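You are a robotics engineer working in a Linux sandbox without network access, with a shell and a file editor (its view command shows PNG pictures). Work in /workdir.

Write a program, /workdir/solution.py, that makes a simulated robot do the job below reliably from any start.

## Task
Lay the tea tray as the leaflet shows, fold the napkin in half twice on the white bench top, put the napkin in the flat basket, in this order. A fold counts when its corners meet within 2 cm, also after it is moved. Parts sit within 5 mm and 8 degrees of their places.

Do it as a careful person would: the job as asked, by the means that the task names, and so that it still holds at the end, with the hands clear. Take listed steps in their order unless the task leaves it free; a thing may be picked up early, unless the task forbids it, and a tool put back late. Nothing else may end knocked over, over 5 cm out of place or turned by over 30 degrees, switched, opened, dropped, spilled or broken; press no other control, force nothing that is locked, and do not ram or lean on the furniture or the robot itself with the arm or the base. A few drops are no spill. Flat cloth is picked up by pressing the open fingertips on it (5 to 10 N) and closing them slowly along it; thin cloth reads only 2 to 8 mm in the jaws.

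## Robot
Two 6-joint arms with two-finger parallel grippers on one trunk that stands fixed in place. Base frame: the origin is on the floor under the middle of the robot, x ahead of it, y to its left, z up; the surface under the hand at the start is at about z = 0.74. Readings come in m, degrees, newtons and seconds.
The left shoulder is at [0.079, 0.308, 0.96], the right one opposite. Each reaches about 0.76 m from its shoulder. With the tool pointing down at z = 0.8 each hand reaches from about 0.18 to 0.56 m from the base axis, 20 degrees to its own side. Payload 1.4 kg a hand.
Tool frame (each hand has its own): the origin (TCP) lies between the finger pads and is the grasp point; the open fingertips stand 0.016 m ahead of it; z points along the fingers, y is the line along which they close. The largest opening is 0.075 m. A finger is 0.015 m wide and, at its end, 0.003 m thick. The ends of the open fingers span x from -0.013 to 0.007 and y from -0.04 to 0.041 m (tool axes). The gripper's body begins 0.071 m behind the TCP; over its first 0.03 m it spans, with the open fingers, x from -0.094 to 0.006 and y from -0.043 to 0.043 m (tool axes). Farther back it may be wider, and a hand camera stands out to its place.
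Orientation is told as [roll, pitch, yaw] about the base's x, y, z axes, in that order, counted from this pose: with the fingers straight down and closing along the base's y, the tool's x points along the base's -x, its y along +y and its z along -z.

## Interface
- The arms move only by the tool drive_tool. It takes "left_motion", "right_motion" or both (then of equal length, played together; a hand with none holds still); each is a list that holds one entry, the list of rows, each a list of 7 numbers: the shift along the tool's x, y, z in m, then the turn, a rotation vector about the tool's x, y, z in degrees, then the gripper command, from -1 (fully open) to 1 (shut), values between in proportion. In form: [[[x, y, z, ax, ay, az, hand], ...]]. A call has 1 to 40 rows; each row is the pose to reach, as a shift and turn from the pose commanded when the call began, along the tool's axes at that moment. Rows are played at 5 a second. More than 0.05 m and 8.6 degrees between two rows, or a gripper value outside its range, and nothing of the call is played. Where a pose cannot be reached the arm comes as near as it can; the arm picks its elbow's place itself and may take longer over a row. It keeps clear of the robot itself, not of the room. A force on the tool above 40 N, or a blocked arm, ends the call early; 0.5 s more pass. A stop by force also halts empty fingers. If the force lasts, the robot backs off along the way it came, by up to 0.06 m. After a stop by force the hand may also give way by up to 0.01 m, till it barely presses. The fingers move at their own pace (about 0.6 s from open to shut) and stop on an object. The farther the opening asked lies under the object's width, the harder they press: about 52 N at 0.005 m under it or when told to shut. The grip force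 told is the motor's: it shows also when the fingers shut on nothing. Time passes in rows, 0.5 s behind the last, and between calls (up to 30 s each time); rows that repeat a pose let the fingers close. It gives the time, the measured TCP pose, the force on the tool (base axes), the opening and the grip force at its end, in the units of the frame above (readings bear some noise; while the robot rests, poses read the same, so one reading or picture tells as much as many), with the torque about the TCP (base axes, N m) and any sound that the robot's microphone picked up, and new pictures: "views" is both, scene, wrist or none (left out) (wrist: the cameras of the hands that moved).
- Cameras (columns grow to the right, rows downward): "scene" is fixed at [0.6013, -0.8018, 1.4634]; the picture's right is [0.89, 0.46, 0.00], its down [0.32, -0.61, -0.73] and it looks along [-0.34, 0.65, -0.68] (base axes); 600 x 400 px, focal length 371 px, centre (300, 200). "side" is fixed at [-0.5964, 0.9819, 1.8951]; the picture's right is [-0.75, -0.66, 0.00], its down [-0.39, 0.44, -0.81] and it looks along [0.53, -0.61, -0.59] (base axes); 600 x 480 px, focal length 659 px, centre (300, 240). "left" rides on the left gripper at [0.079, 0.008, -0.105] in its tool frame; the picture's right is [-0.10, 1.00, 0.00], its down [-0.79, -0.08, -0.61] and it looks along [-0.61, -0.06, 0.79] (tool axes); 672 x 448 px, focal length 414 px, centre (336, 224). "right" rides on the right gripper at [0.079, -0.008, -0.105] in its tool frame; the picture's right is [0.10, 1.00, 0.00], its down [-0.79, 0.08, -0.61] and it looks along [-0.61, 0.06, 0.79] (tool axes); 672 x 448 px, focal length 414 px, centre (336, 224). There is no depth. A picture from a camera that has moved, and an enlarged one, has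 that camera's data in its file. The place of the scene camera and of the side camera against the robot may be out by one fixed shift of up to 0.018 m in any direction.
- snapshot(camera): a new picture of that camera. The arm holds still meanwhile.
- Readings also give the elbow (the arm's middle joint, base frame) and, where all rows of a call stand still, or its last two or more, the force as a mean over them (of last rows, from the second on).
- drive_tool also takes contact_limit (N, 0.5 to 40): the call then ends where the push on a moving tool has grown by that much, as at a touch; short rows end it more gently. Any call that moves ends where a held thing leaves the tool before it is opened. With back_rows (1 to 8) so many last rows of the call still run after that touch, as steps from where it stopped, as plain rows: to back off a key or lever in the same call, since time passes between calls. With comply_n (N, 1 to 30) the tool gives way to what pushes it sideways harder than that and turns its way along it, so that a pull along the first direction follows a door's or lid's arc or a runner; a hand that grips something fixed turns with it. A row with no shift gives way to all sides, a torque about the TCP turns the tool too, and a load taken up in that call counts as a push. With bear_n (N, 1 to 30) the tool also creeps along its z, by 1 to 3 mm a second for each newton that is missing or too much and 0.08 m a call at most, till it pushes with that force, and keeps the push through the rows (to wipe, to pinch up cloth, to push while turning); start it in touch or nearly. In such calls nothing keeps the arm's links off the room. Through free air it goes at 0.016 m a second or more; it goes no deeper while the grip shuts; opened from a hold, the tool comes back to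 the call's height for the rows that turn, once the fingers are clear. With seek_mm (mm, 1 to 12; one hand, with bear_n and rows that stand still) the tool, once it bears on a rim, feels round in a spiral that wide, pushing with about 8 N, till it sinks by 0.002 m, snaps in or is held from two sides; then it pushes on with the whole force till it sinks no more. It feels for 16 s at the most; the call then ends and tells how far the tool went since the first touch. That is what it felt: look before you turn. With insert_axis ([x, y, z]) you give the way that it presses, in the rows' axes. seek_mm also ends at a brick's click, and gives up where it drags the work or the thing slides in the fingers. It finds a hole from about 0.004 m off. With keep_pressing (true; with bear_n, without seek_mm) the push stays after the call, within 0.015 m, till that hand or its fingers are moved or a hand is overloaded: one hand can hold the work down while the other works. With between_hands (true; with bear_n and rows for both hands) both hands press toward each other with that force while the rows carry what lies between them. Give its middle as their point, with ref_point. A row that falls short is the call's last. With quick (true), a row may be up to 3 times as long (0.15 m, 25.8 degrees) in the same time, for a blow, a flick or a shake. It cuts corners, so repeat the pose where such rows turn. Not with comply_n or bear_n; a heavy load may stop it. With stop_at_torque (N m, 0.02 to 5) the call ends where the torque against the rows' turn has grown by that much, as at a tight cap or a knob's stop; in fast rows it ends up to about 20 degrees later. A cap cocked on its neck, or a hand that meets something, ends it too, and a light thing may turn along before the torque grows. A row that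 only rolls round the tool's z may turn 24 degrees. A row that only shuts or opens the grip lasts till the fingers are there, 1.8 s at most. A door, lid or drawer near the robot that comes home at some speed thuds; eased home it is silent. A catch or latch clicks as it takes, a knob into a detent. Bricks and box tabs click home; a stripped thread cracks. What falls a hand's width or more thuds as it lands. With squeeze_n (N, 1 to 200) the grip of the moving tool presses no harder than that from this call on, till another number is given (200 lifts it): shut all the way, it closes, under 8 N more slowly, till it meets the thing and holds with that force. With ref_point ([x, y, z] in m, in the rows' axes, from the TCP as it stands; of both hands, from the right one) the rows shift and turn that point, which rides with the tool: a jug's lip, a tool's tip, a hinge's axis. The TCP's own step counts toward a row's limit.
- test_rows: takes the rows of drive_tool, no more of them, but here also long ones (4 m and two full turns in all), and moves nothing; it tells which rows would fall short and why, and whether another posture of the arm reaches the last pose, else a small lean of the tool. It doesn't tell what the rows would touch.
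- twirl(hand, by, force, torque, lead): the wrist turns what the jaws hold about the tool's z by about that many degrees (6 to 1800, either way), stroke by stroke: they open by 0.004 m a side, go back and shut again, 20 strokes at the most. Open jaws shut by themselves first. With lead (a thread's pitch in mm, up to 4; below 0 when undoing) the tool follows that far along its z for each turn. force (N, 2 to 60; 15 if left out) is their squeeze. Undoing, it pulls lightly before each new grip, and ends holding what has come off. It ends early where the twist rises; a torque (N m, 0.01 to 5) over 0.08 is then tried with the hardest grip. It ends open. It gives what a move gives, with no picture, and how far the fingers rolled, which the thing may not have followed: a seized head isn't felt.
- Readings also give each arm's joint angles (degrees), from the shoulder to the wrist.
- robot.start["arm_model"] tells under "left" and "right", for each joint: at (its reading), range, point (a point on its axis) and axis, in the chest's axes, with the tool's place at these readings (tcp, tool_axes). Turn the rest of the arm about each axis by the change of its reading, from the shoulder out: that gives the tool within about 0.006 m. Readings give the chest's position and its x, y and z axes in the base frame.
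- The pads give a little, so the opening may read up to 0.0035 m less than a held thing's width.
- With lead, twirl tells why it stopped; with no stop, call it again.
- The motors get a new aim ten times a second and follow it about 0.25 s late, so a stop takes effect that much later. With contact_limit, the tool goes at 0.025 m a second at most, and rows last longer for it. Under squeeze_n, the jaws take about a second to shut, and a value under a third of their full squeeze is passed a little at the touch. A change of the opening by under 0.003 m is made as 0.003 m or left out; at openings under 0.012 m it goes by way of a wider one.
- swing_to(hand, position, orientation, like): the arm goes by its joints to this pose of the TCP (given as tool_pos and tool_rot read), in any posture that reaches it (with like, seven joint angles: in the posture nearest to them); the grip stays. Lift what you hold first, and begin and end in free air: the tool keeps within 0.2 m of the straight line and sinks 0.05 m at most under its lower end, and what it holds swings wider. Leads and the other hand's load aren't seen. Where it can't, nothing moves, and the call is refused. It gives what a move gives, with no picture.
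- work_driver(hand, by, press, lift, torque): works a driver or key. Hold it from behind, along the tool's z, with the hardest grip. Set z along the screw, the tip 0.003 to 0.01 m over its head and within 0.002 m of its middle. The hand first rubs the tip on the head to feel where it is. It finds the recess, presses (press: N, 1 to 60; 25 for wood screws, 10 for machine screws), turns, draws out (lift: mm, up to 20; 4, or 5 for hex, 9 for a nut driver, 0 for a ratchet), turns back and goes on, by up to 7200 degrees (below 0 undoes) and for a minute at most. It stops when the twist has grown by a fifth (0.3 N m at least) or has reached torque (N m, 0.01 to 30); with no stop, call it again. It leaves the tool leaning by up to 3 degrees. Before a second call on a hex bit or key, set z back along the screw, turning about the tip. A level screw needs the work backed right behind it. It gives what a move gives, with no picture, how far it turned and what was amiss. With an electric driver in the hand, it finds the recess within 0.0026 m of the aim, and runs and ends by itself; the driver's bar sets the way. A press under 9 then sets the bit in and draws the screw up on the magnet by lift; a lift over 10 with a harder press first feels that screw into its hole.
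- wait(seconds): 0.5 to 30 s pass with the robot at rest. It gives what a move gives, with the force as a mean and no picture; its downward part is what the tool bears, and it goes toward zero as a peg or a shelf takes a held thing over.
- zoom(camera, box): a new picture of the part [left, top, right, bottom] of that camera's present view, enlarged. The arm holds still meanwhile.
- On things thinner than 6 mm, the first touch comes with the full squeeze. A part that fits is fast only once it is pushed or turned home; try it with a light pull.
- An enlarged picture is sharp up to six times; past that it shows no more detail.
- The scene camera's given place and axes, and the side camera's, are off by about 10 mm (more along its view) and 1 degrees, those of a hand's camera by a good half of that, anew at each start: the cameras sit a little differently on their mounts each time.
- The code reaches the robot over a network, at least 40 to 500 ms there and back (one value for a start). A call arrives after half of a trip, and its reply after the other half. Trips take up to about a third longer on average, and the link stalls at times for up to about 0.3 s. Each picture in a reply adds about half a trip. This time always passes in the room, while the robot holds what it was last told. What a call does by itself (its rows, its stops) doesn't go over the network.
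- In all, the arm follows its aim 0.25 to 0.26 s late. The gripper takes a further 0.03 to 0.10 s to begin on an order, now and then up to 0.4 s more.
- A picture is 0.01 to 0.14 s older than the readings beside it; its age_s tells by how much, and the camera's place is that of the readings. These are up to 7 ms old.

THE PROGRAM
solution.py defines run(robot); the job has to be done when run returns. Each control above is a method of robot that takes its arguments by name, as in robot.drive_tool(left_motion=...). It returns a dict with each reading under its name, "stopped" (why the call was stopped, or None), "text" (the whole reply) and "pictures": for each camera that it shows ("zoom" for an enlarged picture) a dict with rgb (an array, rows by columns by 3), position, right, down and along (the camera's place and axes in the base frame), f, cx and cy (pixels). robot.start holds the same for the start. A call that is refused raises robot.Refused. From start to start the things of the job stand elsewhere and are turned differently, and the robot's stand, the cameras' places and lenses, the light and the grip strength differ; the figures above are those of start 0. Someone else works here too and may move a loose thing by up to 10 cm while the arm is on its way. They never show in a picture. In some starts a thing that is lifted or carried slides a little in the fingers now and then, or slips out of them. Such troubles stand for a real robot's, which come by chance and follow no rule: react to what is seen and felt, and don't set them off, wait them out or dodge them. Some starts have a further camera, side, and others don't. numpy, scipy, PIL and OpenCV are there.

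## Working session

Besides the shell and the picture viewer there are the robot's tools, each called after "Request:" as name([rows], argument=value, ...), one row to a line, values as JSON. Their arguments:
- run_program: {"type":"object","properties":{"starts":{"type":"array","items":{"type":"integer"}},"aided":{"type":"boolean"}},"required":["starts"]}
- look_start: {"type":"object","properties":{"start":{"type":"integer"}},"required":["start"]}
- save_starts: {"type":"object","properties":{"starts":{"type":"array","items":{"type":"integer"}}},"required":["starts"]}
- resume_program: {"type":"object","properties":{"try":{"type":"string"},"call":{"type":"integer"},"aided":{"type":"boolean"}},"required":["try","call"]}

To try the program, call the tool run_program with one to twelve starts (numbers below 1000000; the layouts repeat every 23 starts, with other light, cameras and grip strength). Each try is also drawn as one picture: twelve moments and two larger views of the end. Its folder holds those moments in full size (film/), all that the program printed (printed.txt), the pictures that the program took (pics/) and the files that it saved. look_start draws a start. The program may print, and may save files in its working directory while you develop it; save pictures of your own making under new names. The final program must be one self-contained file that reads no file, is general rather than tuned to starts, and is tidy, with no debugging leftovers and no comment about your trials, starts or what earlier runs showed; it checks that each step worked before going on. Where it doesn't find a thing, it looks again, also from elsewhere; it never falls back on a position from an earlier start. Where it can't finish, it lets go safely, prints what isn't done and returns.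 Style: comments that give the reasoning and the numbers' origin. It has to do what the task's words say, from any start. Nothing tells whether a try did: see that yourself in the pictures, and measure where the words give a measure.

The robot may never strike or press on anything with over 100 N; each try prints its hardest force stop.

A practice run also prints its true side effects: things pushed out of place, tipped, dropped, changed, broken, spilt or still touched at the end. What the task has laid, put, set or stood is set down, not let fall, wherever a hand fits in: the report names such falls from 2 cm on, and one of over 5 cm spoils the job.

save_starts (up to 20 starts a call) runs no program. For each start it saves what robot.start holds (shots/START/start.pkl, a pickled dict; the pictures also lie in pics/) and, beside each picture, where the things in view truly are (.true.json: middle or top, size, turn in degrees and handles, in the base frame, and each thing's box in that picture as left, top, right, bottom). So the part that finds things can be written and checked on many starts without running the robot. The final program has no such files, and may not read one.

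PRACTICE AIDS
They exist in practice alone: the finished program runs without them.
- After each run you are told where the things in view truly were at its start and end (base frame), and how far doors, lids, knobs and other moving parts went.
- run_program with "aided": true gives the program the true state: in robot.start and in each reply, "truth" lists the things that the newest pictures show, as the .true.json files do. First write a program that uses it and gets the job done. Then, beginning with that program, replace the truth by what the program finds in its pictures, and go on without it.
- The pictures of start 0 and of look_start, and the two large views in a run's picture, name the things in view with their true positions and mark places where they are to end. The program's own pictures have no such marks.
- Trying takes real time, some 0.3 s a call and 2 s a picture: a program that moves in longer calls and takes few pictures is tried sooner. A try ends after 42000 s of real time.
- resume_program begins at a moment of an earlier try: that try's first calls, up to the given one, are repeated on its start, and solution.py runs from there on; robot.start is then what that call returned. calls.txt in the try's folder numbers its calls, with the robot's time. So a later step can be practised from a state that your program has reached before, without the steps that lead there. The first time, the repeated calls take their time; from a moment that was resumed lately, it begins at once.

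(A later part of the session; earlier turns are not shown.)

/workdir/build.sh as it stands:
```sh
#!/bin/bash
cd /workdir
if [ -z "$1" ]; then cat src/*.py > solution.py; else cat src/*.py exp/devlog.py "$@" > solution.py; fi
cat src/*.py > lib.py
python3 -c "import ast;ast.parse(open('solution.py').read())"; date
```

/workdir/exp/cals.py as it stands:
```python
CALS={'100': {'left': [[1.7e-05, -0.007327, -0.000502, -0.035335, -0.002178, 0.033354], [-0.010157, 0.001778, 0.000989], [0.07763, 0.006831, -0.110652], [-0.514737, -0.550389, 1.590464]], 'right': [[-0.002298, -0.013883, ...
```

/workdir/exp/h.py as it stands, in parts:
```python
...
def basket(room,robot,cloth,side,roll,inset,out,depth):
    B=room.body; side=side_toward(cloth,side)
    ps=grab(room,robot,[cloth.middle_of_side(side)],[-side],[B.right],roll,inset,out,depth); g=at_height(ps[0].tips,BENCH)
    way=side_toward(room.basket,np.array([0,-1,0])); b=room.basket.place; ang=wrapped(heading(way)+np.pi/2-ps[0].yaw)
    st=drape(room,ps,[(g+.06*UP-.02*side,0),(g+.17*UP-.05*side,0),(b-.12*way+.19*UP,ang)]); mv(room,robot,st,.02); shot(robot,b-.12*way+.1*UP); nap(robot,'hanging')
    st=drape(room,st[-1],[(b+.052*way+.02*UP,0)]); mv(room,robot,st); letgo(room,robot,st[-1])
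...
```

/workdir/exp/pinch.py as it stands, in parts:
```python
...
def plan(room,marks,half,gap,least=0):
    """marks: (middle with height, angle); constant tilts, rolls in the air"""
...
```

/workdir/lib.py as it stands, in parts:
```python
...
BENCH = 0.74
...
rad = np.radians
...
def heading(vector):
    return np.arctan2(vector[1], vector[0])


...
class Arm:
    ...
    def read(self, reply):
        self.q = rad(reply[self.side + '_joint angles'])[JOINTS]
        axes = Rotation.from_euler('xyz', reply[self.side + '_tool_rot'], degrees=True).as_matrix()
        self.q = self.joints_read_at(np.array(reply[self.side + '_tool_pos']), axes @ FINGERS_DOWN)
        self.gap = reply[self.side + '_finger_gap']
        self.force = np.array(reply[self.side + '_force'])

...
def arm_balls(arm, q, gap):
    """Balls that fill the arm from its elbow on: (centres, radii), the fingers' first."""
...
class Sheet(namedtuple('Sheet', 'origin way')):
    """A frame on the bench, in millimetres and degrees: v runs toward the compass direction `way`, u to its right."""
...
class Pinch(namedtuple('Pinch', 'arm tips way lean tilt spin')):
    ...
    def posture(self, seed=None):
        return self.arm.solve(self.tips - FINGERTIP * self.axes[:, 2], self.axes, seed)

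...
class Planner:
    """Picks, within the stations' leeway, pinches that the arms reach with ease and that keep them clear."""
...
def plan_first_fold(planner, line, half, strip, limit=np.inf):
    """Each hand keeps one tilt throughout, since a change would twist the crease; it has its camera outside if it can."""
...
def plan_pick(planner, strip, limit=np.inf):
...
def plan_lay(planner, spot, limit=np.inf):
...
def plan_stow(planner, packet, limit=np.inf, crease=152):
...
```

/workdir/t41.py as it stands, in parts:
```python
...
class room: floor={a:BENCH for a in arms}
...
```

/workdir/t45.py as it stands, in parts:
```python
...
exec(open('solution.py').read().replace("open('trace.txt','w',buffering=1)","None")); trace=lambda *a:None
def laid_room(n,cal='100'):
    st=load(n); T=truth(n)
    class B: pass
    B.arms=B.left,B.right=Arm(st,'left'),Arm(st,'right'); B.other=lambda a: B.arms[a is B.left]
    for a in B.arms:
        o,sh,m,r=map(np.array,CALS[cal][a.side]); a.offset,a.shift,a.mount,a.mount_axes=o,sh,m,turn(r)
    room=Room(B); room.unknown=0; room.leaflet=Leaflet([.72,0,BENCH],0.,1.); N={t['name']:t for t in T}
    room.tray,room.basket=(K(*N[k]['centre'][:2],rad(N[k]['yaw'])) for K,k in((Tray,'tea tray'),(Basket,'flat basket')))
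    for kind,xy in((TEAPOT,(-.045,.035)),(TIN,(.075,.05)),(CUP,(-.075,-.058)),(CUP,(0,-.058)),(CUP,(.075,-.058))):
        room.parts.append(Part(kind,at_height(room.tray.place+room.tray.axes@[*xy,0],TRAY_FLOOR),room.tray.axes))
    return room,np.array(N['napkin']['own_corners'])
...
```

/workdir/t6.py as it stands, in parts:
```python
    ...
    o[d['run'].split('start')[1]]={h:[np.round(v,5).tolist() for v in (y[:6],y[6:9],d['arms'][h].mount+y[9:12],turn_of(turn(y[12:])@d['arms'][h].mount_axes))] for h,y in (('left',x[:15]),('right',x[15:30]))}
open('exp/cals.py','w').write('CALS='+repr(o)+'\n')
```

```bash
cd /workdir && cat src/10_geometry.py src/20_arm.py src/25_body.py src/50_room.py
```

```text
import re
from collections import namedtuple
from contextlib import suppress
from copy import copy
from functools import cache, cached_property, partial
from itertools import chain, islice, product

import cv2
import numpy as np
from scipy.optimize import least_squares
from scipy.spatial import cKDTree
from scipy.spatial.distance import cdist
from scipy.spatial.transform import Rotation

BENCH = 0.74
UP = np.array([0.0, 0.0, 1.0])
FINGERS_DOWN = np.diag([-1.0, 1.0, -1.0])
rad = np.radians


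class Trouble(Exception):
    """A step did not work; the caller may look again and retry."""


def turn(vector):
    """Rotation matrix of a rotation vector."""
    return cv2.Rodrigues(np.asarray(vector, float))[0]


def turn_of(matrix):
    """Rotation vector of a rotation matrix."""
    return Rotation.from_matrix(matrix).as_rotvec()


def about_z(angle):
    return turn([0.0, 0.0, angle])


def hand_axes(yaw, tilt):
    """Tool axes with level jaws, the fingers leaning by tilt toward the compass direction yaw."""
    return about_z(yaw) @ turn([0.0, -tilt, 0.0]) @ FINGERS_DOWN


def wrapped(angle):
    return (angle + np.pi) % (2 * np.pi) - np.pi


def heading(vector):
    return np.arctan2(vector[1], vector[0])


def flat(angle):
    return np.array([np.cos(angle), np.sin(angle), 0.0])


def unit(vector):
    return vector / np.linalg.norm(vector, axis=-1, keepdims=True)


def at_height(point, z):
    return np.array([point[0], point[1], z])


def apart(a, b):
    """Distance of two points as seen from above."""
    return float(np.hypot(a[0] - b[0], a[1] - b[1]))


def squared_up(matrix):
    u, _, v = np.linalg.svd(matrix)
    return u @ v


# ---------------------------------------------------------------- the arms

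JOINTS = [0, 1, 3, 4, 5, 6]  # the third of the seven readings is not a joint
FULL_GAP = 0.075
FINGERTIP = 0.016  # ahead of the TCP
# Nominal place and rotation vector of each hand camera in its tool frame.
MOUNTS = {'left': ([0.0792, 0.0079, -0.1054], [-0.4969, -0.5473, 1.6017]),
          'right': ([0.0794, -0.0078, -0.1045], [-0.5336, -0.4839, 1.4153])}
# How far each joint trails its command when it slides (friction over stiffness).
FRICTION = rad([0.24, 0.65, 0.55, 0.42, 0.40, 0.40])
# The joints' stiffness in N m per radian, from how far the arm gives under a known push.
STIFFNESS = np.array([80.0, 80.0, 80.0, 10.0, 10.0, 10.0])
# How far each joint gives beyond its reading, per metre of lever to the hand's weight.
GIVE = np.array([0.0, 0.02, 0.0, 0.18, 0.2, 0.0])
# The elbow is straight at 14 degrees. Near that the arm can no longer correct its reach, and
# the joints' friction reads as a force large enough to stop it; so it stays well bent if it can.
LEAST_ELBOW, EASY_ELBOW = rad(22), rad(44)


class Arm:
    """Kinematics, calibration and state of one arm.

    Joint angles are always the motors' readings. Poses are true ones: the
    wrist sits some degrees off its readings and the whole arm a few
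    centimetres off its place, which `offset` and `shift` make good.
    """

    def __init__(self, start, side):
        model, chest = start['arm_model'][side], np.array(start['chest position'])
        self.side, self.sign = side, 1 if side == 'left' else -1
        self.model_at = rad(model['at'])[JOINTS]
        self.low, self.high = rad(model['range'])[JOINTS].T + rad([[2.5], [-2.5]])
        self.low[2] = LEAST_ELBOW
        self.points = np.array(model['point'])[JOINTS] + chest
        self.axes = unit(np.array(model['axis'])[JOINTS])
        self.tcp = np.array(model['tcp']) + chest
        self.tool_axes = squared_up(np.array(model['tool_axes']).T)
        self.offset, self.shift = np.zeros(6), np.zeros(3)
        self.mount, self.mount_axes = np.array(MOUNTS[side][0]), turn(MOUNTS[side][1])
        self.q = self.model_at.copy()
        self.read(start)
        self.jaws = self.gap            # the opening last asked for
        self.goal = self.q.copy()       # where the joints were last meant to go
        self.drag = np.zeros(6)         # the command's lead over that, against friction
        self.sag = np.zeros(6)          # and against load, learnt from the readings
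        self.aim = self.chain(self.q)[:2]
        self.load = self.held = None    # the part in the fingers, and its pose in the tool frame
        self.way_back = None          # the move that would return it
        self.pinch = None               # where it was last sent while at the napkin
        self.white = np.full(3, 150, np.float32)  # the bench as this hand's camera last saw it

    def chain(self, q):
        """Tool place and axes, and each joint's point and axis, of the ideal arm."""
        axes, place = np.eye(3), np.zeros(3)
        points, directions = np.empty((6, 3)), np.empty((6, 3))
        for i in range(6):
            point = self.points[i]
            points[i], directions[i] = axes @ point + place, axes @ self.axes[i]
            step = turn(self.axes[i] * (q[i] - self.model_at[i]))
            place, axes = place + axes @ (point - step @ point), axes @ step
        return axes @ self.tcp + place, axes @ self.tool_axes, points, directions

    def unchain(self, place, axes, seed, low, high):
        """Joint angles of the ideal arm for a pose, and how far they miss it."""
        q, miss = np.clip(seed, low, high), np.inf
        for _ in range(40):
            p, r, points, directions = self.chain(q)
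            error = np.r_[place - p, 0.2 * turn_of(axes @ r.T)]
            before, miss = miss, np.linalg.norm(error)
            if miss < 3e-5 or abs(before - miss) < 2e-3 * miss:
                break
            jacobian = np.vstack([np.cross(directions, p - points).T, 0.2 * directions.T])
            step = np.linalg.solve(jacobian.T @ jacobian + 1e-5 * np.eye(6), jacobian.T @ error)
            q = np.clip(q + step * min(1.0, 0.5 / (abs(step).max() + 1e-9)), low, high)
        return q, miss

    def joints_read_at(self, place, axes):
        """Joint readings behind a pose reading, which is finer than they are."""
        return self.unchain(place, axes, self.q, self.low - 0.08, self.high + 0.08)[0]

    def read(self, reply):
        self.q = rad(reply[self.side + '_joint angles'])[JOINTS]
        axes = Rotation.from_euler('xyz', reply[self.side + '_tool_rot'], degrees=True).as_matrix()
        self.q = self.joints_read_at(np.array(reply[self.side + '_tool_pos']), axes @ FINGERS_DOWN)
        self.gap = reply[self.side + '_finger_gap']
        self.force = np.array(reply[self.side + '_force'])

    def give(self, q):
        place, axes, points, directions = self.chain(q)
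        lever = place - 0.1 * axes[:, 2] - points
        return GIVE * (directions[:, 1] * lever[:, 0] - directions[:, 0] * lever[:, 1])

    def true_chain(self, q):
        place, axes, points, _ = self.chain(q + self.offset + self.give(q + self.offset))
        return place + self.shift, axes, points + self.shift

    def pose(self, q=None):
        return self.true_chain(self.q if q is None else q)[:2]

    def bearing(self, place):
        """Compass direction and distance of a place from the shoulder's upright axis."""
        way = place - self.shift - self.points[0]
        return heading(way), np.hypot(way[0], way[1])

    def solve(self, place, axes, seed=None):
        """Joint readings that put the tool truly at this pose, or None."""
        if seed is None:
            azimuth = self.bearing(place)[0]
            twist = wrapped(heading(axes[:, 1]) - np.pi / 2 - azimuth)
            seed = np.array([-self.sign * azimuth, 0.6, 1.4, 0.9, np.pi / 2, self.sign * twist])
        q, miss = self.unchain(place - self.shift, axes, seed + self.offset,
                               self.low + self.offset, self.high + self.offset)
        return q - self.offset - self.give(q - self.give(q)) if miss < 3e-4 else None

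    def tips(self):
        place, axes = self.pose()
        return place + FINGERTIP * axes[:, 2]

    def lead_per_newton(self, q):
        """The command's lead that presses the fingertips straight down.

        A command that merely lies below the bench would also tip the hand, for the joints give unequally.
        """
        place, axes, points, directions = self.chain(q + self.offset)
        return -np.cross(directions, place + FINGERTIP * axes[:, 2] - points)[:, 2] / STIFFNESS

    def rows(self, track, gaps, pushes):
        """drive_tool rows for a track of joint angles, led ahead by friction, sag and the push."""
        place, axes = self.aim
        rows = []
        for q, gap, push in zip(track, gaps, pushes):
            self.drag = np.clip(self.drag + 6 * (q - self.goal), -FRICTION, FRICTION)
            self.goal = q
            lead = self.drag + self.sag + push * self.lead_per_newton(q)
            self.aim = self.chain(np.clip(q + lead, self.low - 0.035, self.high + 0.035))[:2]
            rows.append([*(axes.T @ (self.aim[0] - place)), *np.degrees(turn_of(axes.T @ self.aim[1])),
                         np.clip(1 - 2 * gap / FULL_GAP, -1, 1)])
        self.jaws = gaps[-1]
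        return [[[float(value) for value in row] for row in rows]]

    def learn_miss(self):
        """Lead the next command by what the last one missed; a joint that must turn back crosses its friction."""
        miss = self.goal - self.q
        back = (miss * self.drag < 0) & (abs(miss) > rad(0.12))
        self.drag[back] = 0.5 * FRICTION[back] * np.sign(miss[back])
        self.sag = np.clip(self.sag + 0.9 * miss, -rad(4), rad(4))


class Body:
    """Moves the arms and takes their pictures."""

    def __init__(self, robot):
        self.robot = robot
        self.left, self.right = self.arms = Arm(robot.start, 'left'), Arm(robot.start, 'right')

    def other(self, arm):
        return self.right if arm is self.left else self.left

    def take(self, reply):
        for arm in self.arms:
            arm.read(reply)
        return reply

    def play(self, tracks, gaps=None, pushes=None, cloth=False, **options):
        """Play joint tracks ({arm: rows}) of equal length; gaps and pushes give each arm's opening and downward push.

        Limp cloth can set off the robot's slip stop while it is still held, so with `cloth` the move goes on after that.
        """
        count, first = len(next(iter(tracks.values()))), 0
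        plans = {arm: (track, np.broadcast_to((gaps or {}).get(arm, arm.jaws), count),
                       np.broadcast_to((pushes or {}).get(arm, 0.0), count)) for arm, track in tracks.items()}
        while first < count:
            motions = {arm.side + '_motion': arm.rows(*(column[first:first + 40] for column in plan))
                       for arm, plan in plans.items()}
            reply = self.take(self.robot.drive_tool(**motions, **options))
            slip = cloth and re.search(r'row (\d+).*left the tool', reply['stopped'] or '')
            first += int(slip[1]) if slip else 40
            if slip:
                for arm in tracks:
                    arm.goal, arm.aim = arm.q.copy(), arm.chain(arm.q)[:2]
                first = min(first, count - 1)
            elif reply['stopped'] or 'out of reach' in reply['text']:
                for arm in tracks:
                    self.lose_aim(arm)
                return False
        return True

    @staticmethod
    def lose_aim(arm):
        """After a stop the robot's command lies about where the arm is."""
        arm.goal, arm.drag, arm.sag = arm.q.copy(), np.zeros(6), np.zeros(6)
        arm.aim = arm.chain(arm.q)[:2]

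    def renew_aim(self, arm):
        """In free air, command the present pose outright, so that the command is known again."""
        place, axes = arm.chain(arm.q)[:2]
        angles = Rotation.from_matrix(axes @ FINGERS_DOWN).as_euler('xyz', degrees=True)
        self.lose_aim(arm)
        try:
            self.take(self.robot.swing_to(hand=arm.side, position=place.tolist(), orientation=angles.tolist(),
                                          like=np.insert(np.degrees(arm.q), 2, 0.0).tolist()))
        except self.robot.Refused:
            pass

    def settle(self, arms, within=0.001, tries=4):
        """Nudge the command till the readings are at the goal."""
        for _ in range(tries):
            off = [arm for arm in arms if np.linalg.norm(arm.pose()[0] - arm.pose(arm.goal)[0]) > within]
            if not off:
                break
            for arm in off:
                arm.learn_miss()
            self.play({arm: [arm.goal] for arm in off})

    def look(self, arm):
        picture = self.robot.snapshot(camera=arm.side)['pictures'][arm.side]
        return View(picture, arm)


def filled(corners, step):
    """Joint postures with more put between them, so that no joint turns by over `step` at once."""
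    return [corners[0]] + [q for a, b in zip(corners, corners[1:])
                           for q in np.linspace(a, b, 2 + int(abs(b - a).max() / step))[1:]]


def paced(arm, corners, step, sweep=rad(6.5)):
    """Rows through joint postures, at most `step` metres and `sweep` apart, easing in and out."""
    fine = np.array(filled(corners, 0.1))
    poses = [arm.pose(q) for q in fine]
    lengths = [max(np.linalg.norm(b[0] - a[0]) / step, np.linalg.norm(turn_of(b[1] @ a[1].T)) / sweep, 1e-6)
               for a, b in zip(poses, poses[1:])]
    along = np.r_[0, np.cumsum(lengths)]
    count = int(np.ceil(along[-1] + 1))
    speeds = np.minimum(1, 0.5 * np.minimum(np.arange(1, count + 1), np.arange(count, 0, -1)))
    marks = np.cumsum(speeds) / speeds.sum() * along[-1]
    return np.array([np.interp(marks, along, column) for column in fine.T]).T


def straight(arm, start, place, axes, spacing=0.015):
    """Postures along a straight line from posture `start` to a pose, or None."""
    p, r = arm.pose(start)
    swing = turn_of(axes @ r.T)
    count = int(max(np.linalg.norm(place - p) / spacing, np.linalg.norm(swing) / 0.12)) + 1
    track = [start]
    for t in np.arange(1, count + 1) / count:
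        track.append(arm.solve(p + t * (place - p), turn(t * swing) @ r, track[-1]))
        if track[-1] is None:
            return None
    return track


# ---------------------------------------------------------------- keeping clear

def finger_balls():
    """Balls (x, y, z, radius) that fill one finger, in the tool frame with y from its inner face."""
    balls = []
    for z in (0.014, 0.008, 0.001, -0.008, -0.019, -0.032, -0.047, -0.062):
        radius = np.interp(z, [-0.07, -0.051, -0.013, 0.016], [0.026, 0.021, 0.007, 0.003]) / 2
        far = np.interp(z, [-0.065, -0.033, 0.001, 0.016], [-0.09, -0.048, -0.018, -0.0054])
        count = int((0.006 - far) / max(2.5 * radius, 0.008)) + 1
        balls += [(x, radius, z, radius) for x in np.linspace(far + radius, 0.006 - radius, count)]
    return np.array(balls)


FINGER_BALLS = finger_balls()
OPEN_FINGERS = np.vstack([(FINGER_BALLS + [0, FULL_GAP / 2, 0, 0]) * [1, side, 1, 1] for side in (1, -1)])
# The gripper's body, the wrist behind it (0.044 off the TCP) and the camera's rod, with some room to spare.
HAND_BALLS = np.array([(x, y, -0.09, 0.022) for x in (-0.076, -0.044, -0.012) for y in (-0.028, 0, 0.028)]
                      + [(-0.044, 0, z, 0.04) for z in (-0.125, -0.16, -0.2)]
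                      + [(x, 0, -0.116, 0.012) for x in (0.005, 0.025, 0.045, 0.065)])
# The slab that carries the shoulders, as the robot's own reach test bounds it.
SLAB_FRONT, SLAB_TOP, SLAB_HALF = 0.15, 0.85, 0.52
# From the camera toward the middle of what the fingers leave free of its picture (tool axes).
SIGHT_LINE = np.array([-0.454, 0.0, 0.891])
RISES = (0, 0.008, 0.016, 0.028, 0.042, 0.06, 0.085, 0.12, 0.16)


def arm_balls(arm, q, gap):
    """Balls that fill the arm from its elbow on: (centres, radii), the fingers' first."""
    place, axes, joints = arm.true_chain(q)
    finger = FINGER_BALLS + [0, gap / 2, 0, 0]
    camera = np.r_[arm.mount - 0.009 * arm.mount_axes[:, 2], 0.017]
    hand = np.vstack([finger, finger * [1, -1, 1, 1], HAND_BALLS, camera])
    motor = joints[5] + 0.065 * unit(np.cross(np.cross(axes[:, 2], joints[4] - joints[5]), axes[:, 2])) + 0.03 * -axes[:, 2]
    links = np.vstack([motor, np.linspace(joints[3], joints[2], 6), np.linspace(joints[2], joints[1], 6)[1:4]])
    return np.vstack([place + hand[:, :3] @ axes.T, links]), np.r_[hand[:, 3], np.full(len(links), 0.045)]


def rim_points(landmark, half, top):
    """Points along the top of a landmark's rectangular rim."""
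    t = np.linspace(-1, 1, 60)
    square = np.vstack([np.c_[t, 0 * t + side][:, ::way] for side in (-1, 1) for way in (-1, 1)])
    return np.c_[landmark.place[:2] + square * half @ landmark.axes[:2, :2].T, np.full(len(square), top)]


class Room:
    """What is known to stand on the bench, and the ways round it."""

    def __init__(self, body):
        self.body, self.parts = body, []
        self.tray = self.basket = None
        self.leaflet = Leaflet([0.63, 0.0, BENCH], 0.0, 1.0)
        self.unknown = 0.08        # up to this height anything may stand, till the parts are found
        self.label_known = False   # whether the tin's turn has been read off an edge of its label

    def others(self, part):
        return [other for other in self.parts if other is not part]

    def note_label(self, tin, view, others=()):
        self.label_known |= read_label(tin, view, others, guess=not self.label_known)

    def gauge(self, arm, near=(), alone=False, touching=False):
        """A function that tells the least distance of the arm (posture, opening) from everything.

        The parts in `near` are being worked on and may come 8 mm closer. `alone` leaves the other arm out,
        and `touching` lets the fingers come down on the bench.
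        """
        things = [part.at(part.kind.shape.skin) for part in self.parts if part not in near and part is not arm.load]
        things += [rim_points(thing, half, top) for thing, half, top
                   in ((self.tray, TRAY_HALF, TRAY_RIM), (self.basket, BASKET_HALF, BASKET_RIM)) if thing]
        trees = [(cKDTree(np.vstack(points)), allowance) for points, allowance
                 in ((things, 0.0), ([part.at(part.kind.shape.skin) for part in near], 0.008)) if points]
        other = self.body.other(arm)
        other_centres, other_radii = arm_balls(other, other.goal, other.jaws)
        fingers, ground = 2 * len(FINGER_BALLS), BENCH + self.unknown
        load = arm.load and arm.held[0] + arm.load.kind.shape.skin[::3] @ arm.held[1].T

        def clearance(q, gap):
            centres, radii = arm_balls(arm, q, gap)
            distances = [] if alone else [(cdist(centres, other_centres) - radii[:, None] - other_radii).min() - 0.01]
            centres, radii = centres[:-3], radii[:-3]
            distances.append((centres[fingers:, 2] - radii[fingers:]).min() - ground)
            distances += [] if touching else [centres[:, 2].min() - ground + 0.012]
            if load is not None:
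                place, axes = arm.pose(q)
                centres, radii = np.vstack([centres, place + load @ axes.T]), np.r_[radii, np.zeros(len(load))]
            for gaps in (from_trunk(centres), self.leaflet.distance(centres),
                         *(tree.query(centres, distance_upper_bound=0.1)[0] + more for tree, more in trees)):
                distances.append((gaps - radii).min())
            # The robot refuses to bring the camera or the open fingers near its trunk, and goes by its readings in that.
            place, axes = arm.chain(q)[:2]
            guarded = np.vstack([OPEN_FINGERS, np.r_[MOUNTS[arm.side][0], 0.006]])
            return min(*distances, (from_trunk(place + guarded[:, :3] @ axes.T) - guarded[:, 3]).min() - 0.02)
        return clearance

    def route(self, arm, goal, gap, near=()):
        """Postures from where the arm is to `goal` that keep clear, or None.

        A part may slip from the fingers, so it stays upright and as low as it can: each 25 mm
        above its lower end counts as much as going the way once more.
        """
        clearance = self.gauge(arm, near)
        ends = [(arm.pose(q)[0], clearance(q, gap) - 0.002) for q in (arm.goal, goal)]

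        def clear(q):
            # 15 mm all round, or what the two ends leave while the hand is near them.
            return q is not None and clearance(q, gap) > min(
                0.015, *(space + 0.1 * apart(arm.pose(q)[0], end) for end, space in ends))
        best, least = None, np.inf
        for bow in (0, 0.04, -0.04, 0.08, -0.08, 0.13, -0.13, 0.2, -0.2):
            stations = sweep(arm, arm.goal, goal, bow)
            places = np.array([place for place, _, _ in stations])
            steps = np.linalg.norm(np.gradient(places, axis=0), axis=1) + 1e-3
            rises, cost = [], steps.sum()
            for step, (place, axes, seed) in zip(steps, stations):
                if cost < least:
                    rises.append(next((rise for rise in RISES if clear(drawn_in(arm, place + rise * UP, axes, seed))), np.inf))
                    cost += step * rises[-1] / (0.025 if arm.load else 0.2)
            if cost < least:
                track = over_rises(arm, stations, rises, goal)
                if track and all(map(clear, track)):
                    best, least = track, cost
        return best

    def follow(self, arm, track, step=0.04, gap=None, **options):
        """Move through postures in free air."""
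        if not self.body.play({arm: paced(arm, track, step)}, None if gap is None else {arm: gap}, **options):
            self.body.renew_aim(arm)
            raise Trouble(f'the {arm.side} arm was stopped on its way')

    def go(self, arm, goal, gap=FULL_GAP, near=()):
        """Take the empty hand to a posture; False if there is no clear way."""
        track = self.route(arm, goal, max(gap, arm.jaws), near)
        if track:
            self.follow(arm, track, gap=gap)
        return bool(track)

    def park(self, arm):
        """Take the hand up and out to its own side."""
        goal = arm.solve(np.array([0.22, 0.55 * arm.sign, 1.02]), hand_axes(0.9 * arm.sign, 0.3))
        if abs(goal - arm.goal).max() > 0.2 and not self.go(arm, goal):
            raise Trouble(f'no way to take the {arm.side} arm aside')

    def peer(self, arm, spot, yaw, tilt, distance):
        """A picture of a spot, from as near to this direction (degrees) and distance as can be, or None."""
        clearance = self.gauge(arm)
        options = product((0, 15, -15, 35, -35), (0, 8, -8, 16, 26, 36), (1, 0.88, 1.12, 0.76, 1.3))
        for swing, lean, share in sorted(options, key=lambda o: abs(o[0]) / 2 + abs(o[1]) + 60 * abs(o[2] - 1)):
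            axes = hand_axes(rad(yaw + swing), rad(tilt + lean))
            goal = arm.solve(spot - axes @ (share * distance * SIGHT_LINE + arm.mount), axes)
            try:
                if goal is not None and goal[2] > EASY_ELBOW and clearance(goal, FULL_GAP) > 0.02 and self.go(arm, goal):
                    return self.body.look(arm)
            except Trouble:
                break
        return None


def from_trunk(points):
    """Distance of points from the slab and the two shoulder posts on it."""
    x, y, z = points.T
    beyond = np.maximum(np.c_[x - SLAB_FRONT, abs(y) - SLAB_HALF, z - SLAB_TOP], 0)
    return np.minimum(np.linalg.norm(beyond, axis=1), np.maximum(np.hypot(x - 0.06, abs(y) - 0.3) - 0.06, z - 1.02))


def drawn_in(arm, place, axes, seed):
    """The posture for a pose; where reach runs out, the hand draws back toward the shoulder. None if that fails."""
    there = arm.pose(seed)
    if np.allclose(there[0], place, atol=1e-4) and np.allclose(there[1], axes, atol=1e-3):
        return seed
    back = -flat(arm.bearing(place)[0])
    postures = (arm.solve(place + by * back, axes, seed) for by in (0, 0.008, 0.02, 0.04, 0.07, 0.11))
    return next((q for q in postures if q is not None and q[2] > min(seed[2], EASY_ELBOW) - 0.03), None)


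def lifted(arm, q, z):
    """Postures that raise the TCP to a height, as far as it will go."""
    (place, axes), track = arm.pose(q), [q]
    for height in np.linspace(place[2], z, int((z - place[2]) / 0.015) + 2)[1:] if z > place[2] + 0.002 else ():
        higher = drawn_in(arm, at_height(place, height), axes, track[-1])
        track += [] if higher is None else [higher]
    return track


def sweep(arm, start, end, bow):
    """Stations (place, axes, posture near it) on the joints' way, bowed aside in a half ellipse that deep."""
    p, far = arm.pose(start)[0], arm.pose(end)[0]
    aside = flat(heading(far - p) + np.pi / 2)
    count = int(max((np.linalg.norm(far - p) + 2 * abs(bow)) / 0.02, abs(end - start).max() / 0.12)) + 3
    stations = []
    for angle in np.linspace(0, np.pi, count):
        q = start + (end - start) * (angle / np.pi + (1 - np.cos(angle)) / 2) / 2
        place, axes = arm.pose(q)
        if arm.load:
            place, axes = at_height(place, min(p[2], far[2])), turn(np.cross(axes @ arm.held[1][:, 2], UP)) @ axes
        stations.append((place + bow * np.sin(angle) * aside, axes, q))
    return stations


def over_rises(arm, stations, rises, goal):
    """A track, in steps of 0.06 rad at most, that passes each station and its neighbours that high up, or None."""
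    index = np.arange(len(rises))
    heights = np.array([place[2] for place, _, _ in stations]) + rises
    heights[[0, -1]] = np.maximum(heights[[0, -1]], [arm.pose(q)[0][2] for q in (arm.goal, goal)])
    if arm.load or max(rises) > 0:
        heights = (heights - 0.025 * np.maximum(abs(index - index[:, None]) - 1, 0)).max(axis=1)
    corners = [drawn_in(arm, at_height(place, z), axes, seed) for (place, axes, seed), z in zip(stations, heights)]
    if any(q is None for q in corners):
        return None
    return filled(lifted(arm, arm.goal, heights[0]) + corners[1:-1] + lifted(arm, goal, heights[-1])[::-1], 0.06)
```

```bash
cd /workdir && cat src/60_survey.py exp/devlog.py exp/nap.py; cat t44.py dry.py dr.sh fake.py | head -120
```

```text
# ---------------------------------------------------------------- the survey

WORK_AREA = (0.19, -0.80), (0.86, 0.74)
# Looks over the left half of the bench, mirrored for the right: spot (x, y), yaw, tilt, distance.
# The first four cover it; the others see it from elsewhere.
OVERVIEW = [(0.32, 0.33, 0, 0, 0.38), (0.52, 0.50, 10, 12, 0.40), (0.54, 0.16, -10, 12, 0.40), (0.66, 0.34, 0, 22, 0.42),
            (0.36, 0.14, -40, 5, 0.38), (0.36, 0.54, 40, 5, 0.38), (0.58, 0.26, -45, 18, 0.40),
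            (0.58, 0.46, 45, 18, 0.40), (0.62, 0.02, -20, 25, 0.40), (0.66, 0.62, 25, 25, 0.42)]
# Looks at a landmark (yaw, tilt, distance) that turn the wrist's three joints enough to tell their errors apart.
ROUND_LOOKS = [(0, 0, 0.34), (70, 0, 0.33), (-70, 0, 0.33), (40, 12, 0.35), (-40, 12, 0.35), (100, 10, 0.33),
               (-100, 10, 0.33)]
SIDE_LOOKS = [(45, 15, 0.42), (80, 20, 0.45), (110, 20, 0.45)]


def overview(room, arm, looks):
    views = (room.peer(arm, np.array([x, arm.sign * y, BENCH]), arm.sign * yaw, tilt, distance)
             for x, y, yaw, tilt, distance in looks)
    return [view for view in views if view]


def looks_everywhere(room, looks):
    views = []
    for arm in room.body.arms:
        room.park(room.body.other(arm))
        views += overview(room, arm, looks)
    return views


def looks_at(room, spot, swings, tilt, distance):
    """Pictures of a spot by the nearer hand, from these directions off its straight way there, each when asked for."""
    arm = min(room.body.arms, key=lambda arm: arm.bearing(spot)[1])
    room.park(room.body.other(arm))
    ahead = np.degrees(arm.bearing(spot)[0])
    yield from filter(None, (room.peer(arm, spot, ahead + swing, tilt, distance) for swing in swings))


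def sightings_of(landmark, views):
    """What these views tell of a landmark that is known only roughly, if they show enough of it."""
    found = []
    for view in views:
        score, seen = landmark.search(view, np.degrees(landmark.yaw) + np.arange(-15, 16, 5))
        try:
            if score > 0.45:
                found.append(seen.sight(view)._replace(landmark=landmark))
        except Trouble:
            pass
    return found


def calibrate(room, arm, kind):
    """Find the landmark on an arm's side of the bench and calibrate the arm by it; gives it and the views taken."""
    room.park(room.body.other(arm))
    views = []
    for looks in (OVERVIEW[:4], OVERVIEW[4:]):
        views += overview(room, arm, looks)
        score, landmark = max((kind.search(view) for view in views), key=lambda match: match[0])
        if score > 0.62:
            break
    if score < 0.5:
        raise Trouble(f'the {kind.__name__.lower()} is not to be seen')
    close = [view for view in (room.peer(arm, landmark.place, *look) for look in ROUND_LOOKS) if view]
    # The tray ties the second arm into the first one's frame.
    across_bench = [view for view in (room.peer(arm, room.tray.place, *look) for look in SIDE_LOOKS if room.tray) if view]
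    views += close + across_bench
    find_mount(arm, views)
    for view in views:
        view.recalibrate()
    sightings = sightings_of(landmark, close) + sightings_of(room.tray, across_bench)
    while len(sightings) >= 3:
        misfits = fit_arm(arm, sightings, [landmark])
        if misfits.max() < 3:
            for view in views:
                view.recalibrate()
            return landmark, views
        del sightings[misfits.argmax()]
    raise Trouble(f'the {arm.side} arm could not be calibrated')


def find_parts(room, views):
    """Find the seven parts, looking again from elsewhere if one is not seen twice over."""
    for looks in (OVERVIEW[4:], OVERVIEW[:4], ()):
        # The teapot comes first, as bits of it look like its lid.
        parts = []
        for kind, count in ((TEAPOT, 1), (TIN, 1), (CUP, 3), (LID, 1), (STRAINER, 1)):
            parts += agreed_parts(kind, views, *WORK_AREA, BENCH, parts)[:count]
        if len(parts) == 7 and min(part.score for part in parts) > 0.55:
            break
        views = views + looks_everywhere(room, looks)
    if len(parts) < 7:
        raise Trouble('not all parts of the tea set are to be seen')
    room.parts, room.unknown = parts, 0.0
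    tin = parts[1]
    for view in views:
        seek_label(room, tin, view)


def seek_label(room, tin, view):
    """Unless the tin's turn is known, learn what this view tells of it."""
    if view and not room.label_known and view.inside(view.pixels(tin.middle)):
        seen = tin.fitted(view, standing(TIN), room.others(tin))
        if seen.score > 0.7:
            room.note_label(seen, view, room.others(tin))
            tin.axes = seen.axes


def survey(room):
    """Calibrate both arms and find everything on the bench."""
    room.tray, left_views = calibrate(room, room.body.left, Tray)
    room.basket, right_views = calibrate(room, room.body.right, Basket)
    room.leaflet = Leaflet.search(left_views + right_views)
    find_parts(room, left_views + right_views)


import pickle, time
class Logged:
    """dev only: records every call"""
    def __init__(s,robot):
        s.__dict__.update(r=robot,start=robot.start,Refused=robot.Refused,log=[],tag='',last=robot.start,truth={})
    def __getattr__(s,n):
        f=getattr(s.r,n)
        def call(**k):
            r=f(**k)
            if 'clock' in r: s.last=r
            rec={a:b for a,b in r.items() if a!='pictures'}
            rec['pictures']={c:dict({a:b for a,b in p.items() if a!='rgb'},png=cv2.imencode('.png',np.asarray(p['rgb']))[1]) for c,p in r.get('pictures',{}).items()}
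            s.log.append(dict(n=len(s.log)+1,call=n,args=k,tag=s.tag,r=rec))
            return r
        return call
    def extra(s): return [l for l in s.last['text'].split('\n') if not l.startswith(('left_','right_','chest','clock','left joints','right joints'))]
    def save(s,**k): pickle.dump(dict(start=s.start,log=s.log,**k),open('log.pkl','wb'))
LOG=[None]
def trace(*a):
    r=LOG[0]; print(len(r.log) if r else '',*[np.array2string(x,precision=3,suppress_small=True,separator=',').replace(' ','') if isinstance(x,np.ndarray) else x for x in a],file=TRACE)
    if r and a[0] in('HOP',): r.tag=a[1]
import sys,io
TRACE=open('trace.txt','w',buffering=1)

def save_room(robot,room):
    robot.save(cal={a.side:(a.offset,a.shift,a.mount,a.mount_axes) for a in room.body.arms},marks=[t and (*t.place[:2],t.yaw) for t in (room.tray,room.basket)])
import os,re
def setup(robot):
    n=re.search(r'start(\d+)',os.getcwd()).group(1)
    if 'arm_model' not in robot.start or 'scene' not in robot.start.get('pictures',{}):
        first=pickle.load(open(f'/workdir/runs/{FIRST_RUN}_start{n}/log.pkl','rb'))['start']
        now={**first,**robot.start,'pictures':first['pictures']}; robot=LOG[0]=Logged(robot); robot.start=robot.last=now; things=first['truth']
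        B=Body(type('R',(),{'start':first})); B.robot=robot
        for a in B.arms: a.read(now); a.jaws=a.gap
    else:
        robot=LOG[0]=Logged(robot); B=Body(robot); things=robot.start['truth']
    room=Room(B); c=CALS[n]
    for a in B.arms:
        o,sh,m,r=map(np.array,c[a.side]); a.offset,a.shift,a.mount,a.mount_axes=o,sh,m,turn(r); B.renew_aim(a)
    room.tray,room.basket=Tray(*c['marks'][0]),Basket(*c['marks'][1]); room.unknown=0; room.leaflet=Leaflet([.69,0,BENCH],0.,1.)
    K={'small cup':CUP,'tea tin':TIN,'tea strainer':STRAINER,'teapot lid':LID,'clay teapot':TEAPOT}
    for t in things:
        if t['name'] in K:
            p=at_height(t['centre'],BENCH); R=about_z(rad(t['yaw']))
            room.parts.append(Part(K[t['name']],p-R@[.022,.0145,0]*(t['name']=='clay teapot'),R))
    return robot,room,n
FIRST_RUN='031'
def nap(robot,label=''):
    for t in robot.last.get('truth',[]):
        if t['name']=='napkin':
            C=np.array(t['own_corners']); d=lambda i,j:((C[i]-C[j])*1e3@about_z(getattr(nap,'ang',0.))).round().astype(int)[:2].tolist()
            if label: trace('NAP',label,'top %d'%((t['top_z']-BENCH)*1e3),'open',t['lies_open'],'x',d(3,0),d(2,1),'y',d(0,1),d(3,2),'max %d'%(cdist(C,C).max()*1e3),'z',((C[:,2]-BENCH)*1e3).round().astype(int))
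            return C
def shot(robot,at,half=55):
    p=robot.start['pictures']['scene']; l=np.array([p['right'],p['down'],p['along']])@(at-p['position']); u=np.array([p['cx'],p['cy']])+p['f']*l[:2]/l[2]
    robot.zoom(camera='scene',box=[int(u[0]-1.5*half),int(u[1]-half),int(u[0]+1.5*half),int(u[1]+half)])
# dry run of the napkin experiment with a kinematic stand-in
import sys,os,time; from fake import *
src=open('solution.py').read().replace("open('trace.txt','w',buffering=1)","None")
G={}; exec(src,G); verbose=len(sys.argv)>2
class FB(G['Body']):
    def __init__(s,r): s.left,s.right=s.arms=G['Arm'](r.start,'left'),G['Arm'](r.start,'right'); s.n=0; s.worst=1
    def play(s,tracks,gaps=None,pushes=None,**o):
        n=len(next(iter(tracks.values()))); s.n+=n+3
        for a,t in tracks.items():
            rows=np.array(a.rows(t,np.broadcast_to((gaps or {}).get(a,a.jaws),n),np.broadcast_to((pushes or {}).get(a,0.),n))[0]); prev=np.zeros(7)
            for r in rows:
                if np.linalg.norm(r[:3]-prev[:3])>.05 or np.linalg.norm(turn_of(turn(rad(r[3:6]))@turn(rad(prev[3:6])).T))>rad(8.6): import traceback; print('BIGROW',[f.name+":"+str(f.lineno) for f in traceback.extract_stack()[1:-1]]); break
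                prev=r
        for i in range(n):
            for a,t in tracks.items(): a.q=a.goal=np.array(t[i])
            (c,r),(c2,r2)=(G['arm_balls'](a,a.q,.02) for a in s.arms); v=(cdist(c,c2)-r[:,None]-r2).min(); s.worst=min(s.worst,v)
            if v<0 and i==n-1: import traceback; print("CLASH",round(v,3),[f.name+":"+str(f.lineno) for f in traceback.extract_stack()[1:-1]])
        for a in tracks:
            a.force=np.array([0,0,np.ravel((pushes or {}).get(a,0.))[-1]])
            if gaps and a in gaps: a.jaws=np.ravel(gaps[a])[-1]; a.gap=max(a.jaws,.003)
        return True
    def look(s,arm): return arm.pose()
    def renew_aim(s,arm): pass
    def settle(s,*a,**k): pass
    def take(s,r): return r
S={}
def trace(*a):
    if a[0]=='FIRST': S['first']=a[1],rad(a[2]),a[3]
    if a[0]=='SECOND': S['H']=a[1]; S['sign']=1 if a[4]=='left' else -1; S['H']=a[1]+[.135,0,0]
    if verbose or a[0] in('FIRST','SECOND','THIRD','skip','GAVE UP') or 'Traceback' in str(a[0]): print(*a,end=' | ')
G['Body']=FB; G['trace']=trace; G['shot']=lambda *a:None; G['save_room']=lambda r,room: print(' rows',room.body.n,'arms apart',round(room.body.worst,3))
nap0=G['nap']
def fake_nap(robot,label=''):
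    C=nap0(robot,'').copy()
    if os.environ.get('STRIP') and S.setdefault('n',[0]).append(0) is None and len(S['n'])>2: return np.array([.451,C[:,1].mean(),BENCH])+np.outer([1,-1,-1,1],[0,.152,0])
    if 'H' in S: C=np.tile(S['H']+[0,.075*S['sign'],0],(4,1))
    elif 'first' in S: m,ang,d=S['first']; C=m-.074*d*flat(ang)+np.outer([1,-1,-1,1],flat(ang+np.pi/2))*.152
    return C
G['nap']=fake_nap
for n in (sys.argv[1].split(',')):
    class R: start=dict(load(int(n)%23),truth=truth(int(n)%23)); Refused=Exception; wait=lambda **k:dict(R.start,pictures={})
    G['trace']=trace; S.clear(); G['os'].getcwd=lambda:'start'+n; print(n,end=' '); t0=time.time(); G['run'](R); print('   %.0fs'%(time.time()-t0))
# dry run with a crude cloth stand-in: dry.py 100,101 [v]
exec(open('t44.py').read().split("S={}")[0]); S={}
def trace(*a):
    if a[0]=='FIRST': S['s']=G['Strip'](a[1],a[2]); S['f']=1
    if a[0]=='fin': S['h']=1
    if a[0]=='SECOND': S['shift']=a[1]/1e3
    if a[0]=='rel': S['n']=1
    if a[0]=='down': S['p']=S['s'].at(.092-S['shift'],.075,0)
    if verbose or a[0] in('FIRST','SECOND','CARRY','GAVE UP') or 'Traceback' in str(a[0]): print(*[np.round(x,2) if isinstance(x,(float,np.ndarray)) else x for x in a],end=' | ')
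G['Body']=FB; G['shot']=lambda *a:None; G['picture']=lambda *a:None; G['save_room']=lambda r,room: print(' rows',room.body.n,'apart',round(room.body.worst,3),'%.0fs'%(time.time()-t0))
nap0=G['nap']
def fake_nap(robot,label=''):
    C=nap0(robot,'').copy()
    if 'f' in S: s=S['s']; C=np.array([s.at(.152*k,.075,0) for k in (1,-1,-1,1)])
    if 'h' in S: H=G['ROOM'][0].body.left; C[[0,3]]=H.tips()+H.pose()[1]@[-.025,0,-.01]; C[1:3]=S['s'].at(.092-S['shift'],.07,0)
    if 'p' in S: C[:]=S['p']
    return C
G['nap']=fake_nap
for n in (sys.argv[1].split(',')):
    class R: start=dict(load(int(n)%23),truth=truth(int(n)%23)); Refused=Exception; wait=lambda **k:dict(R.start,pictures={})
    G['trace']=trace; S.clear(); G['os'].getcwd=lambda:'start'+n; print(n,end=' '); t0=time.time(); G['run'](R); sys.stdout.flush()
#!/bin/bash
(timeout ${T:-400} python3 dry.py $1 > /tmp/d1 2>&1 &  timeout ${T:-400} python3 dry.py $2 > /tmp/d2 2>&1; wait); cat /tmp/d1 /tmp/d2 | cut -c1-330
"""kinematic stand-in for the robot, to test planning offline"""
from dev_util import *
from lib import *
import time
class FakeBody(Body):
    def __init__(s,start):
        s.left,s.right=s.arms=Arm(start,'left'),Arm(start,'right'); s.n=0
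    def play(s,tracks,gaps=None,**o):
        for a,t in tracks.items():
            s.n+=len(t); a.q=a.goal=np.array(t[-1]); 
            if gaps and a in gaps: a.jaws=a.gap=np.ravel(gaps[a])[-1]
        return True
    def look(s,arm): return arm.pose()
    def renew_aim(s,arm): pass
    def settle(s,*a,**k): pass
if __name__=='__main__':
  for n in (0,6,11,17):
    B=FakeBody(load(n)); room=Room(B); T={t['name']:t for t in truth(n)}; t0=time.time()
    def sh(vs): print(' '.join('-' if v is None else '(%.2f %.2f %.2f|%d %d)'%(*v[0],np.degrees(heading(v[1][:,1]))-90,np.degrees(np.arccos(-v[1][2,2]))) for v in vs),B.n,round(time.time()-t0,1))
    for arm,nm in ((B.left,'tea tray'),(B.right,'flat basket')):
        room.park(B.other(arm))
        if n==0: sh(overview(room,arm,OVERVIEW))
        sh([room.peer(arm,np.array(T[nm]['centre']),*l) for l in ROUND_LOOKS])
    sh([room.peer(arm,np.array(T['tea tray']['centre']),*l) for l in SIDE_LOOKS])
```

```bash
cd /workdir && cat > t72.py <<'E'
# deviations of the plans: t72.py layout x y way
import sys,time; from fake import *
exec(open('exp/cals.py').read())
import lib; lib.trace=lambda *a:None; lib.probe=lambda *a:None
src=open('t45.py').read(); exec(src[src.index('def laid_room'):src.index('if __name__')])
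BY={int(k)%23:k for k in CALS}
old=Planner.choose; REC=[]
def choose(s,stage,before,limit):
    r=old(s,stage,before,limit); REC.append((stage,r)); return r
Planner.choose=choose
def show(name,plan):
    print(name,'%.1f'%plan.cost)
    if not plan.stages: return
    for stage,(cost,pins,ch) in REC[-len(plan.stages):]:
        s=''
        for st,p,c in zip(stage,pins,ch):
            q=p.posture(); s+=' %s %-14s el %3d j6 %4d clr %3d |'%(p.arm.side[0],' '.join('%d'%v for v in c),np.degrees(q[2]),np.degrees(q[5]),1e3*planner.gauges[p.arm](q,st.gap))
        if len(pins)==2:
            (a,r),(b,r2)=[arm_balls(p.arm,p.posture(),st.gap) for p,st in zip(pins,stage)]; s+=' apart %d'%(1e3*(cdist(a,b)-r[:,None]-r2).min())
        print('   %.1f'%cost,s)
n=int(sys.argv[1]); room,C=laid_room(n,BY.get(n,'100')); planner=Planner(room)
print('napkin',C.mean(0).round(2),'tray',room.tray.place.round(2),'basket',room.basket.place.round(2),'shifts',[a.shift.round(3) for a in room.body.arms])
left,right=(C[0]+C[3])/2,(C[1]+C[2])/2; line,half=Sheet((left+right)/2,heading(right-left)+np.pi/2),122
sh=Sheet(np.array([float(sys.argv[2]),float(sys.argv[3]),BENCH]),rad(float(sys.argv[4])))
for name,f in (('f1',lambda:plan_first_fold(planner,line,half,sh)),('pick',lambda:plan_pick(planner,sh)),('lay',lambda:plan_lay(planner,sh)),('stow',lambda:plan_stow(planner,sh))):
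    t0=time.time(); p=f(); show(name+' %.1fs'%(time.time()-t0),p)
E
./build.sh; python3 t72.py 0 .29 -.01 16
```

```text
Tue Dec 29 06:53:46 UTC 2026
napkin [ 0.38 -0.15  0.74] tray [0.31 0.22 0.75] basket [ 0.28 -0.45  0.74] shifts [array([-0.012,  0.001,  0.003]), array([-0.005, -0.003,  0.002])]
f1 1.1s 13.3
   1.4  l 0 0 0 0        el  90 j6  -48 clr   7 | r 0 0 0 0        el 118 j6  -78 clr  80 | apart 87
   0.0  l 0 0 0 0        el  71 j6  -48 clr 113 | r 0 0 0 0        el 100 j6  -78 clr 125 | apart 87
   4.0  l 0 12 0 0       el  55 j6  -45 clr  91 | r 0 12 0 0       el  42 j6  -93 clr 117 | apart 98
   2.4  l 0 12 0 0       el  62 j6  -45 clr  91 | r 0 12 0 0       el  51 j6  -93 clr 113 | apart 98
   1.8  l 0 0 0 0        el  47 j6  -44 clr 119 | r 0 12 0 0       el  60 j6  -93 clr 104 | apart 98
   0.6  l 0 0 0 0        el  72 j6  -38 clr  95 | r 0 0 0 0        el  67 j6  -94 clr  94 | apart 98
   0.0  l 0 0 0 0        el  98 j6  -35 clr  82 | r 0 0 0 0        el 108 j6  -94 clr 105 | apart 98
   0.0  l 0 0 0 0        el 117 j6  -34 clr  59 | r 0 0 0 0        el 143 j6  -94 clr  64 | apart 98
   0.0  l 0 0 0 0        el 120 j6  -31 clr  29 | r 0 0 0 0        el 155 j6  -94 clr  47 | apart 97
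   0.0  l 0 0 0 0        el 121 j6  -28 clr  23 | r 0 0 0 0        el 160 j6  -95 clr  38 | apart 95
pick 0.1s 1.9
   0.0  r 0 0 0 0        el 108 j6  -45 clr  39 |
   0.0  r 0 0 0 0        el 127 j6  -35 clr  51 |
   0.0  r 0 0 0 0        el 141 j6  -31 clr  63 |
   0.4  l 0 0 0 0        el 104 j6   83 clr  23 | r 0 0 0 0        el 134 j6  -24 clr  71 | apart 39
   0.0  l 0 0 0 0        el  96 j6   74 clr  71 | r 0 0 0 0        el 147 j6    0 clr  47 | apart 20
   0.0  l 0 0 0 0        el  69 j6   56 clr 112 | r 0 0 0 0        el 137 j6   19 clr  71 | apart 23
   1.5  l 0 10 0 0       el  63 j6   54 clr 133 | r 0 0 0 0        el 113 j6   21 clr 147 | apart 32
lay 0.5s 16.4
   0.0  l 0 0 0 0        el  65 j6   44 clr 143 | r 0 0 0 0        el  98 j6   30 clr 160 | apart 23
   0.0  l 0 0 0 0        el  72 j6   45 clr 144 | r 0 0 0 0        el 107 j6   41 clr 142 | apart 26
   0.0  l 0 0 0 0        el  72 j6   48 clr 139 | r 0 0 0 0        el 116 j6   50 clr 130 | apart 36
   0.0  l 0 0 0 0        el  59 j6   55 clr 116 | r 0 0 0 0        el 131 j6   57 clr 101 | apart 54
   1.5  l 0 10 0 0       el  59 j6   61 clr 103 | r 0 0 0 0        el 140 j6   47 clr  80 | apart 66
   1.0  l 0 10 0 0       el  53 j6   64 clr 102 | r 0 0 0 0        el 151 j6   40 clr  39 | apart 66
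   1.0  l 0 10 0 0       el  48 j6   66 clr 126 | r 0 0 0 0        el 159 j6   31 clr  26 | apart 63
   1.0  l 0 10 0 0       el  55 j6   66 clr 116 | r 0 0 0 0        el 159 j6   30 clr  25 | apart 61
   0.5  l 0 0 0 0        el  73 j6   63 clr  90 | r 0 0 0 0        el 154 j6   14 clr  22 | apart 21
   0.7  l 0 0 0 0        el 102 j6   63 clr 104 | r 0 0 0 0        el 148 j6  -13 clr  39 | apart 11
   1.9  l 0 10 0 0       el 125 j6   68 clr  14 | r 0 0 0 0        el 141 j6  -34 clr  45 | apart 14
   8.7  l -15 -10 0 0    el 109 j6   46 clr  18 | r 0 -10 0 0      el 129 j6  -46 clr  36 | apart 16
stow 0.0s 2.0
   0.0  r 0 0 0 0        el  90 j6    0 clr  69 |
   0.0  r 0 0 0 0        el  88 j6   -8 clr  70 |
   0.0  r 0 0 0 0        el 120 j6  -33 clr  31 |
   0.0  r 0 0 0 0        el 110 j6  -42 clr  29 |
   0.0  r 0 0 0 0        el  97 j6  -50 clr  39 |
   0.0  r 0 0 0 0        el  92 j6  -51 clr  30 |
   2.0  r 0 0 0 0        el  92 j6  -51 clr   5 |
```

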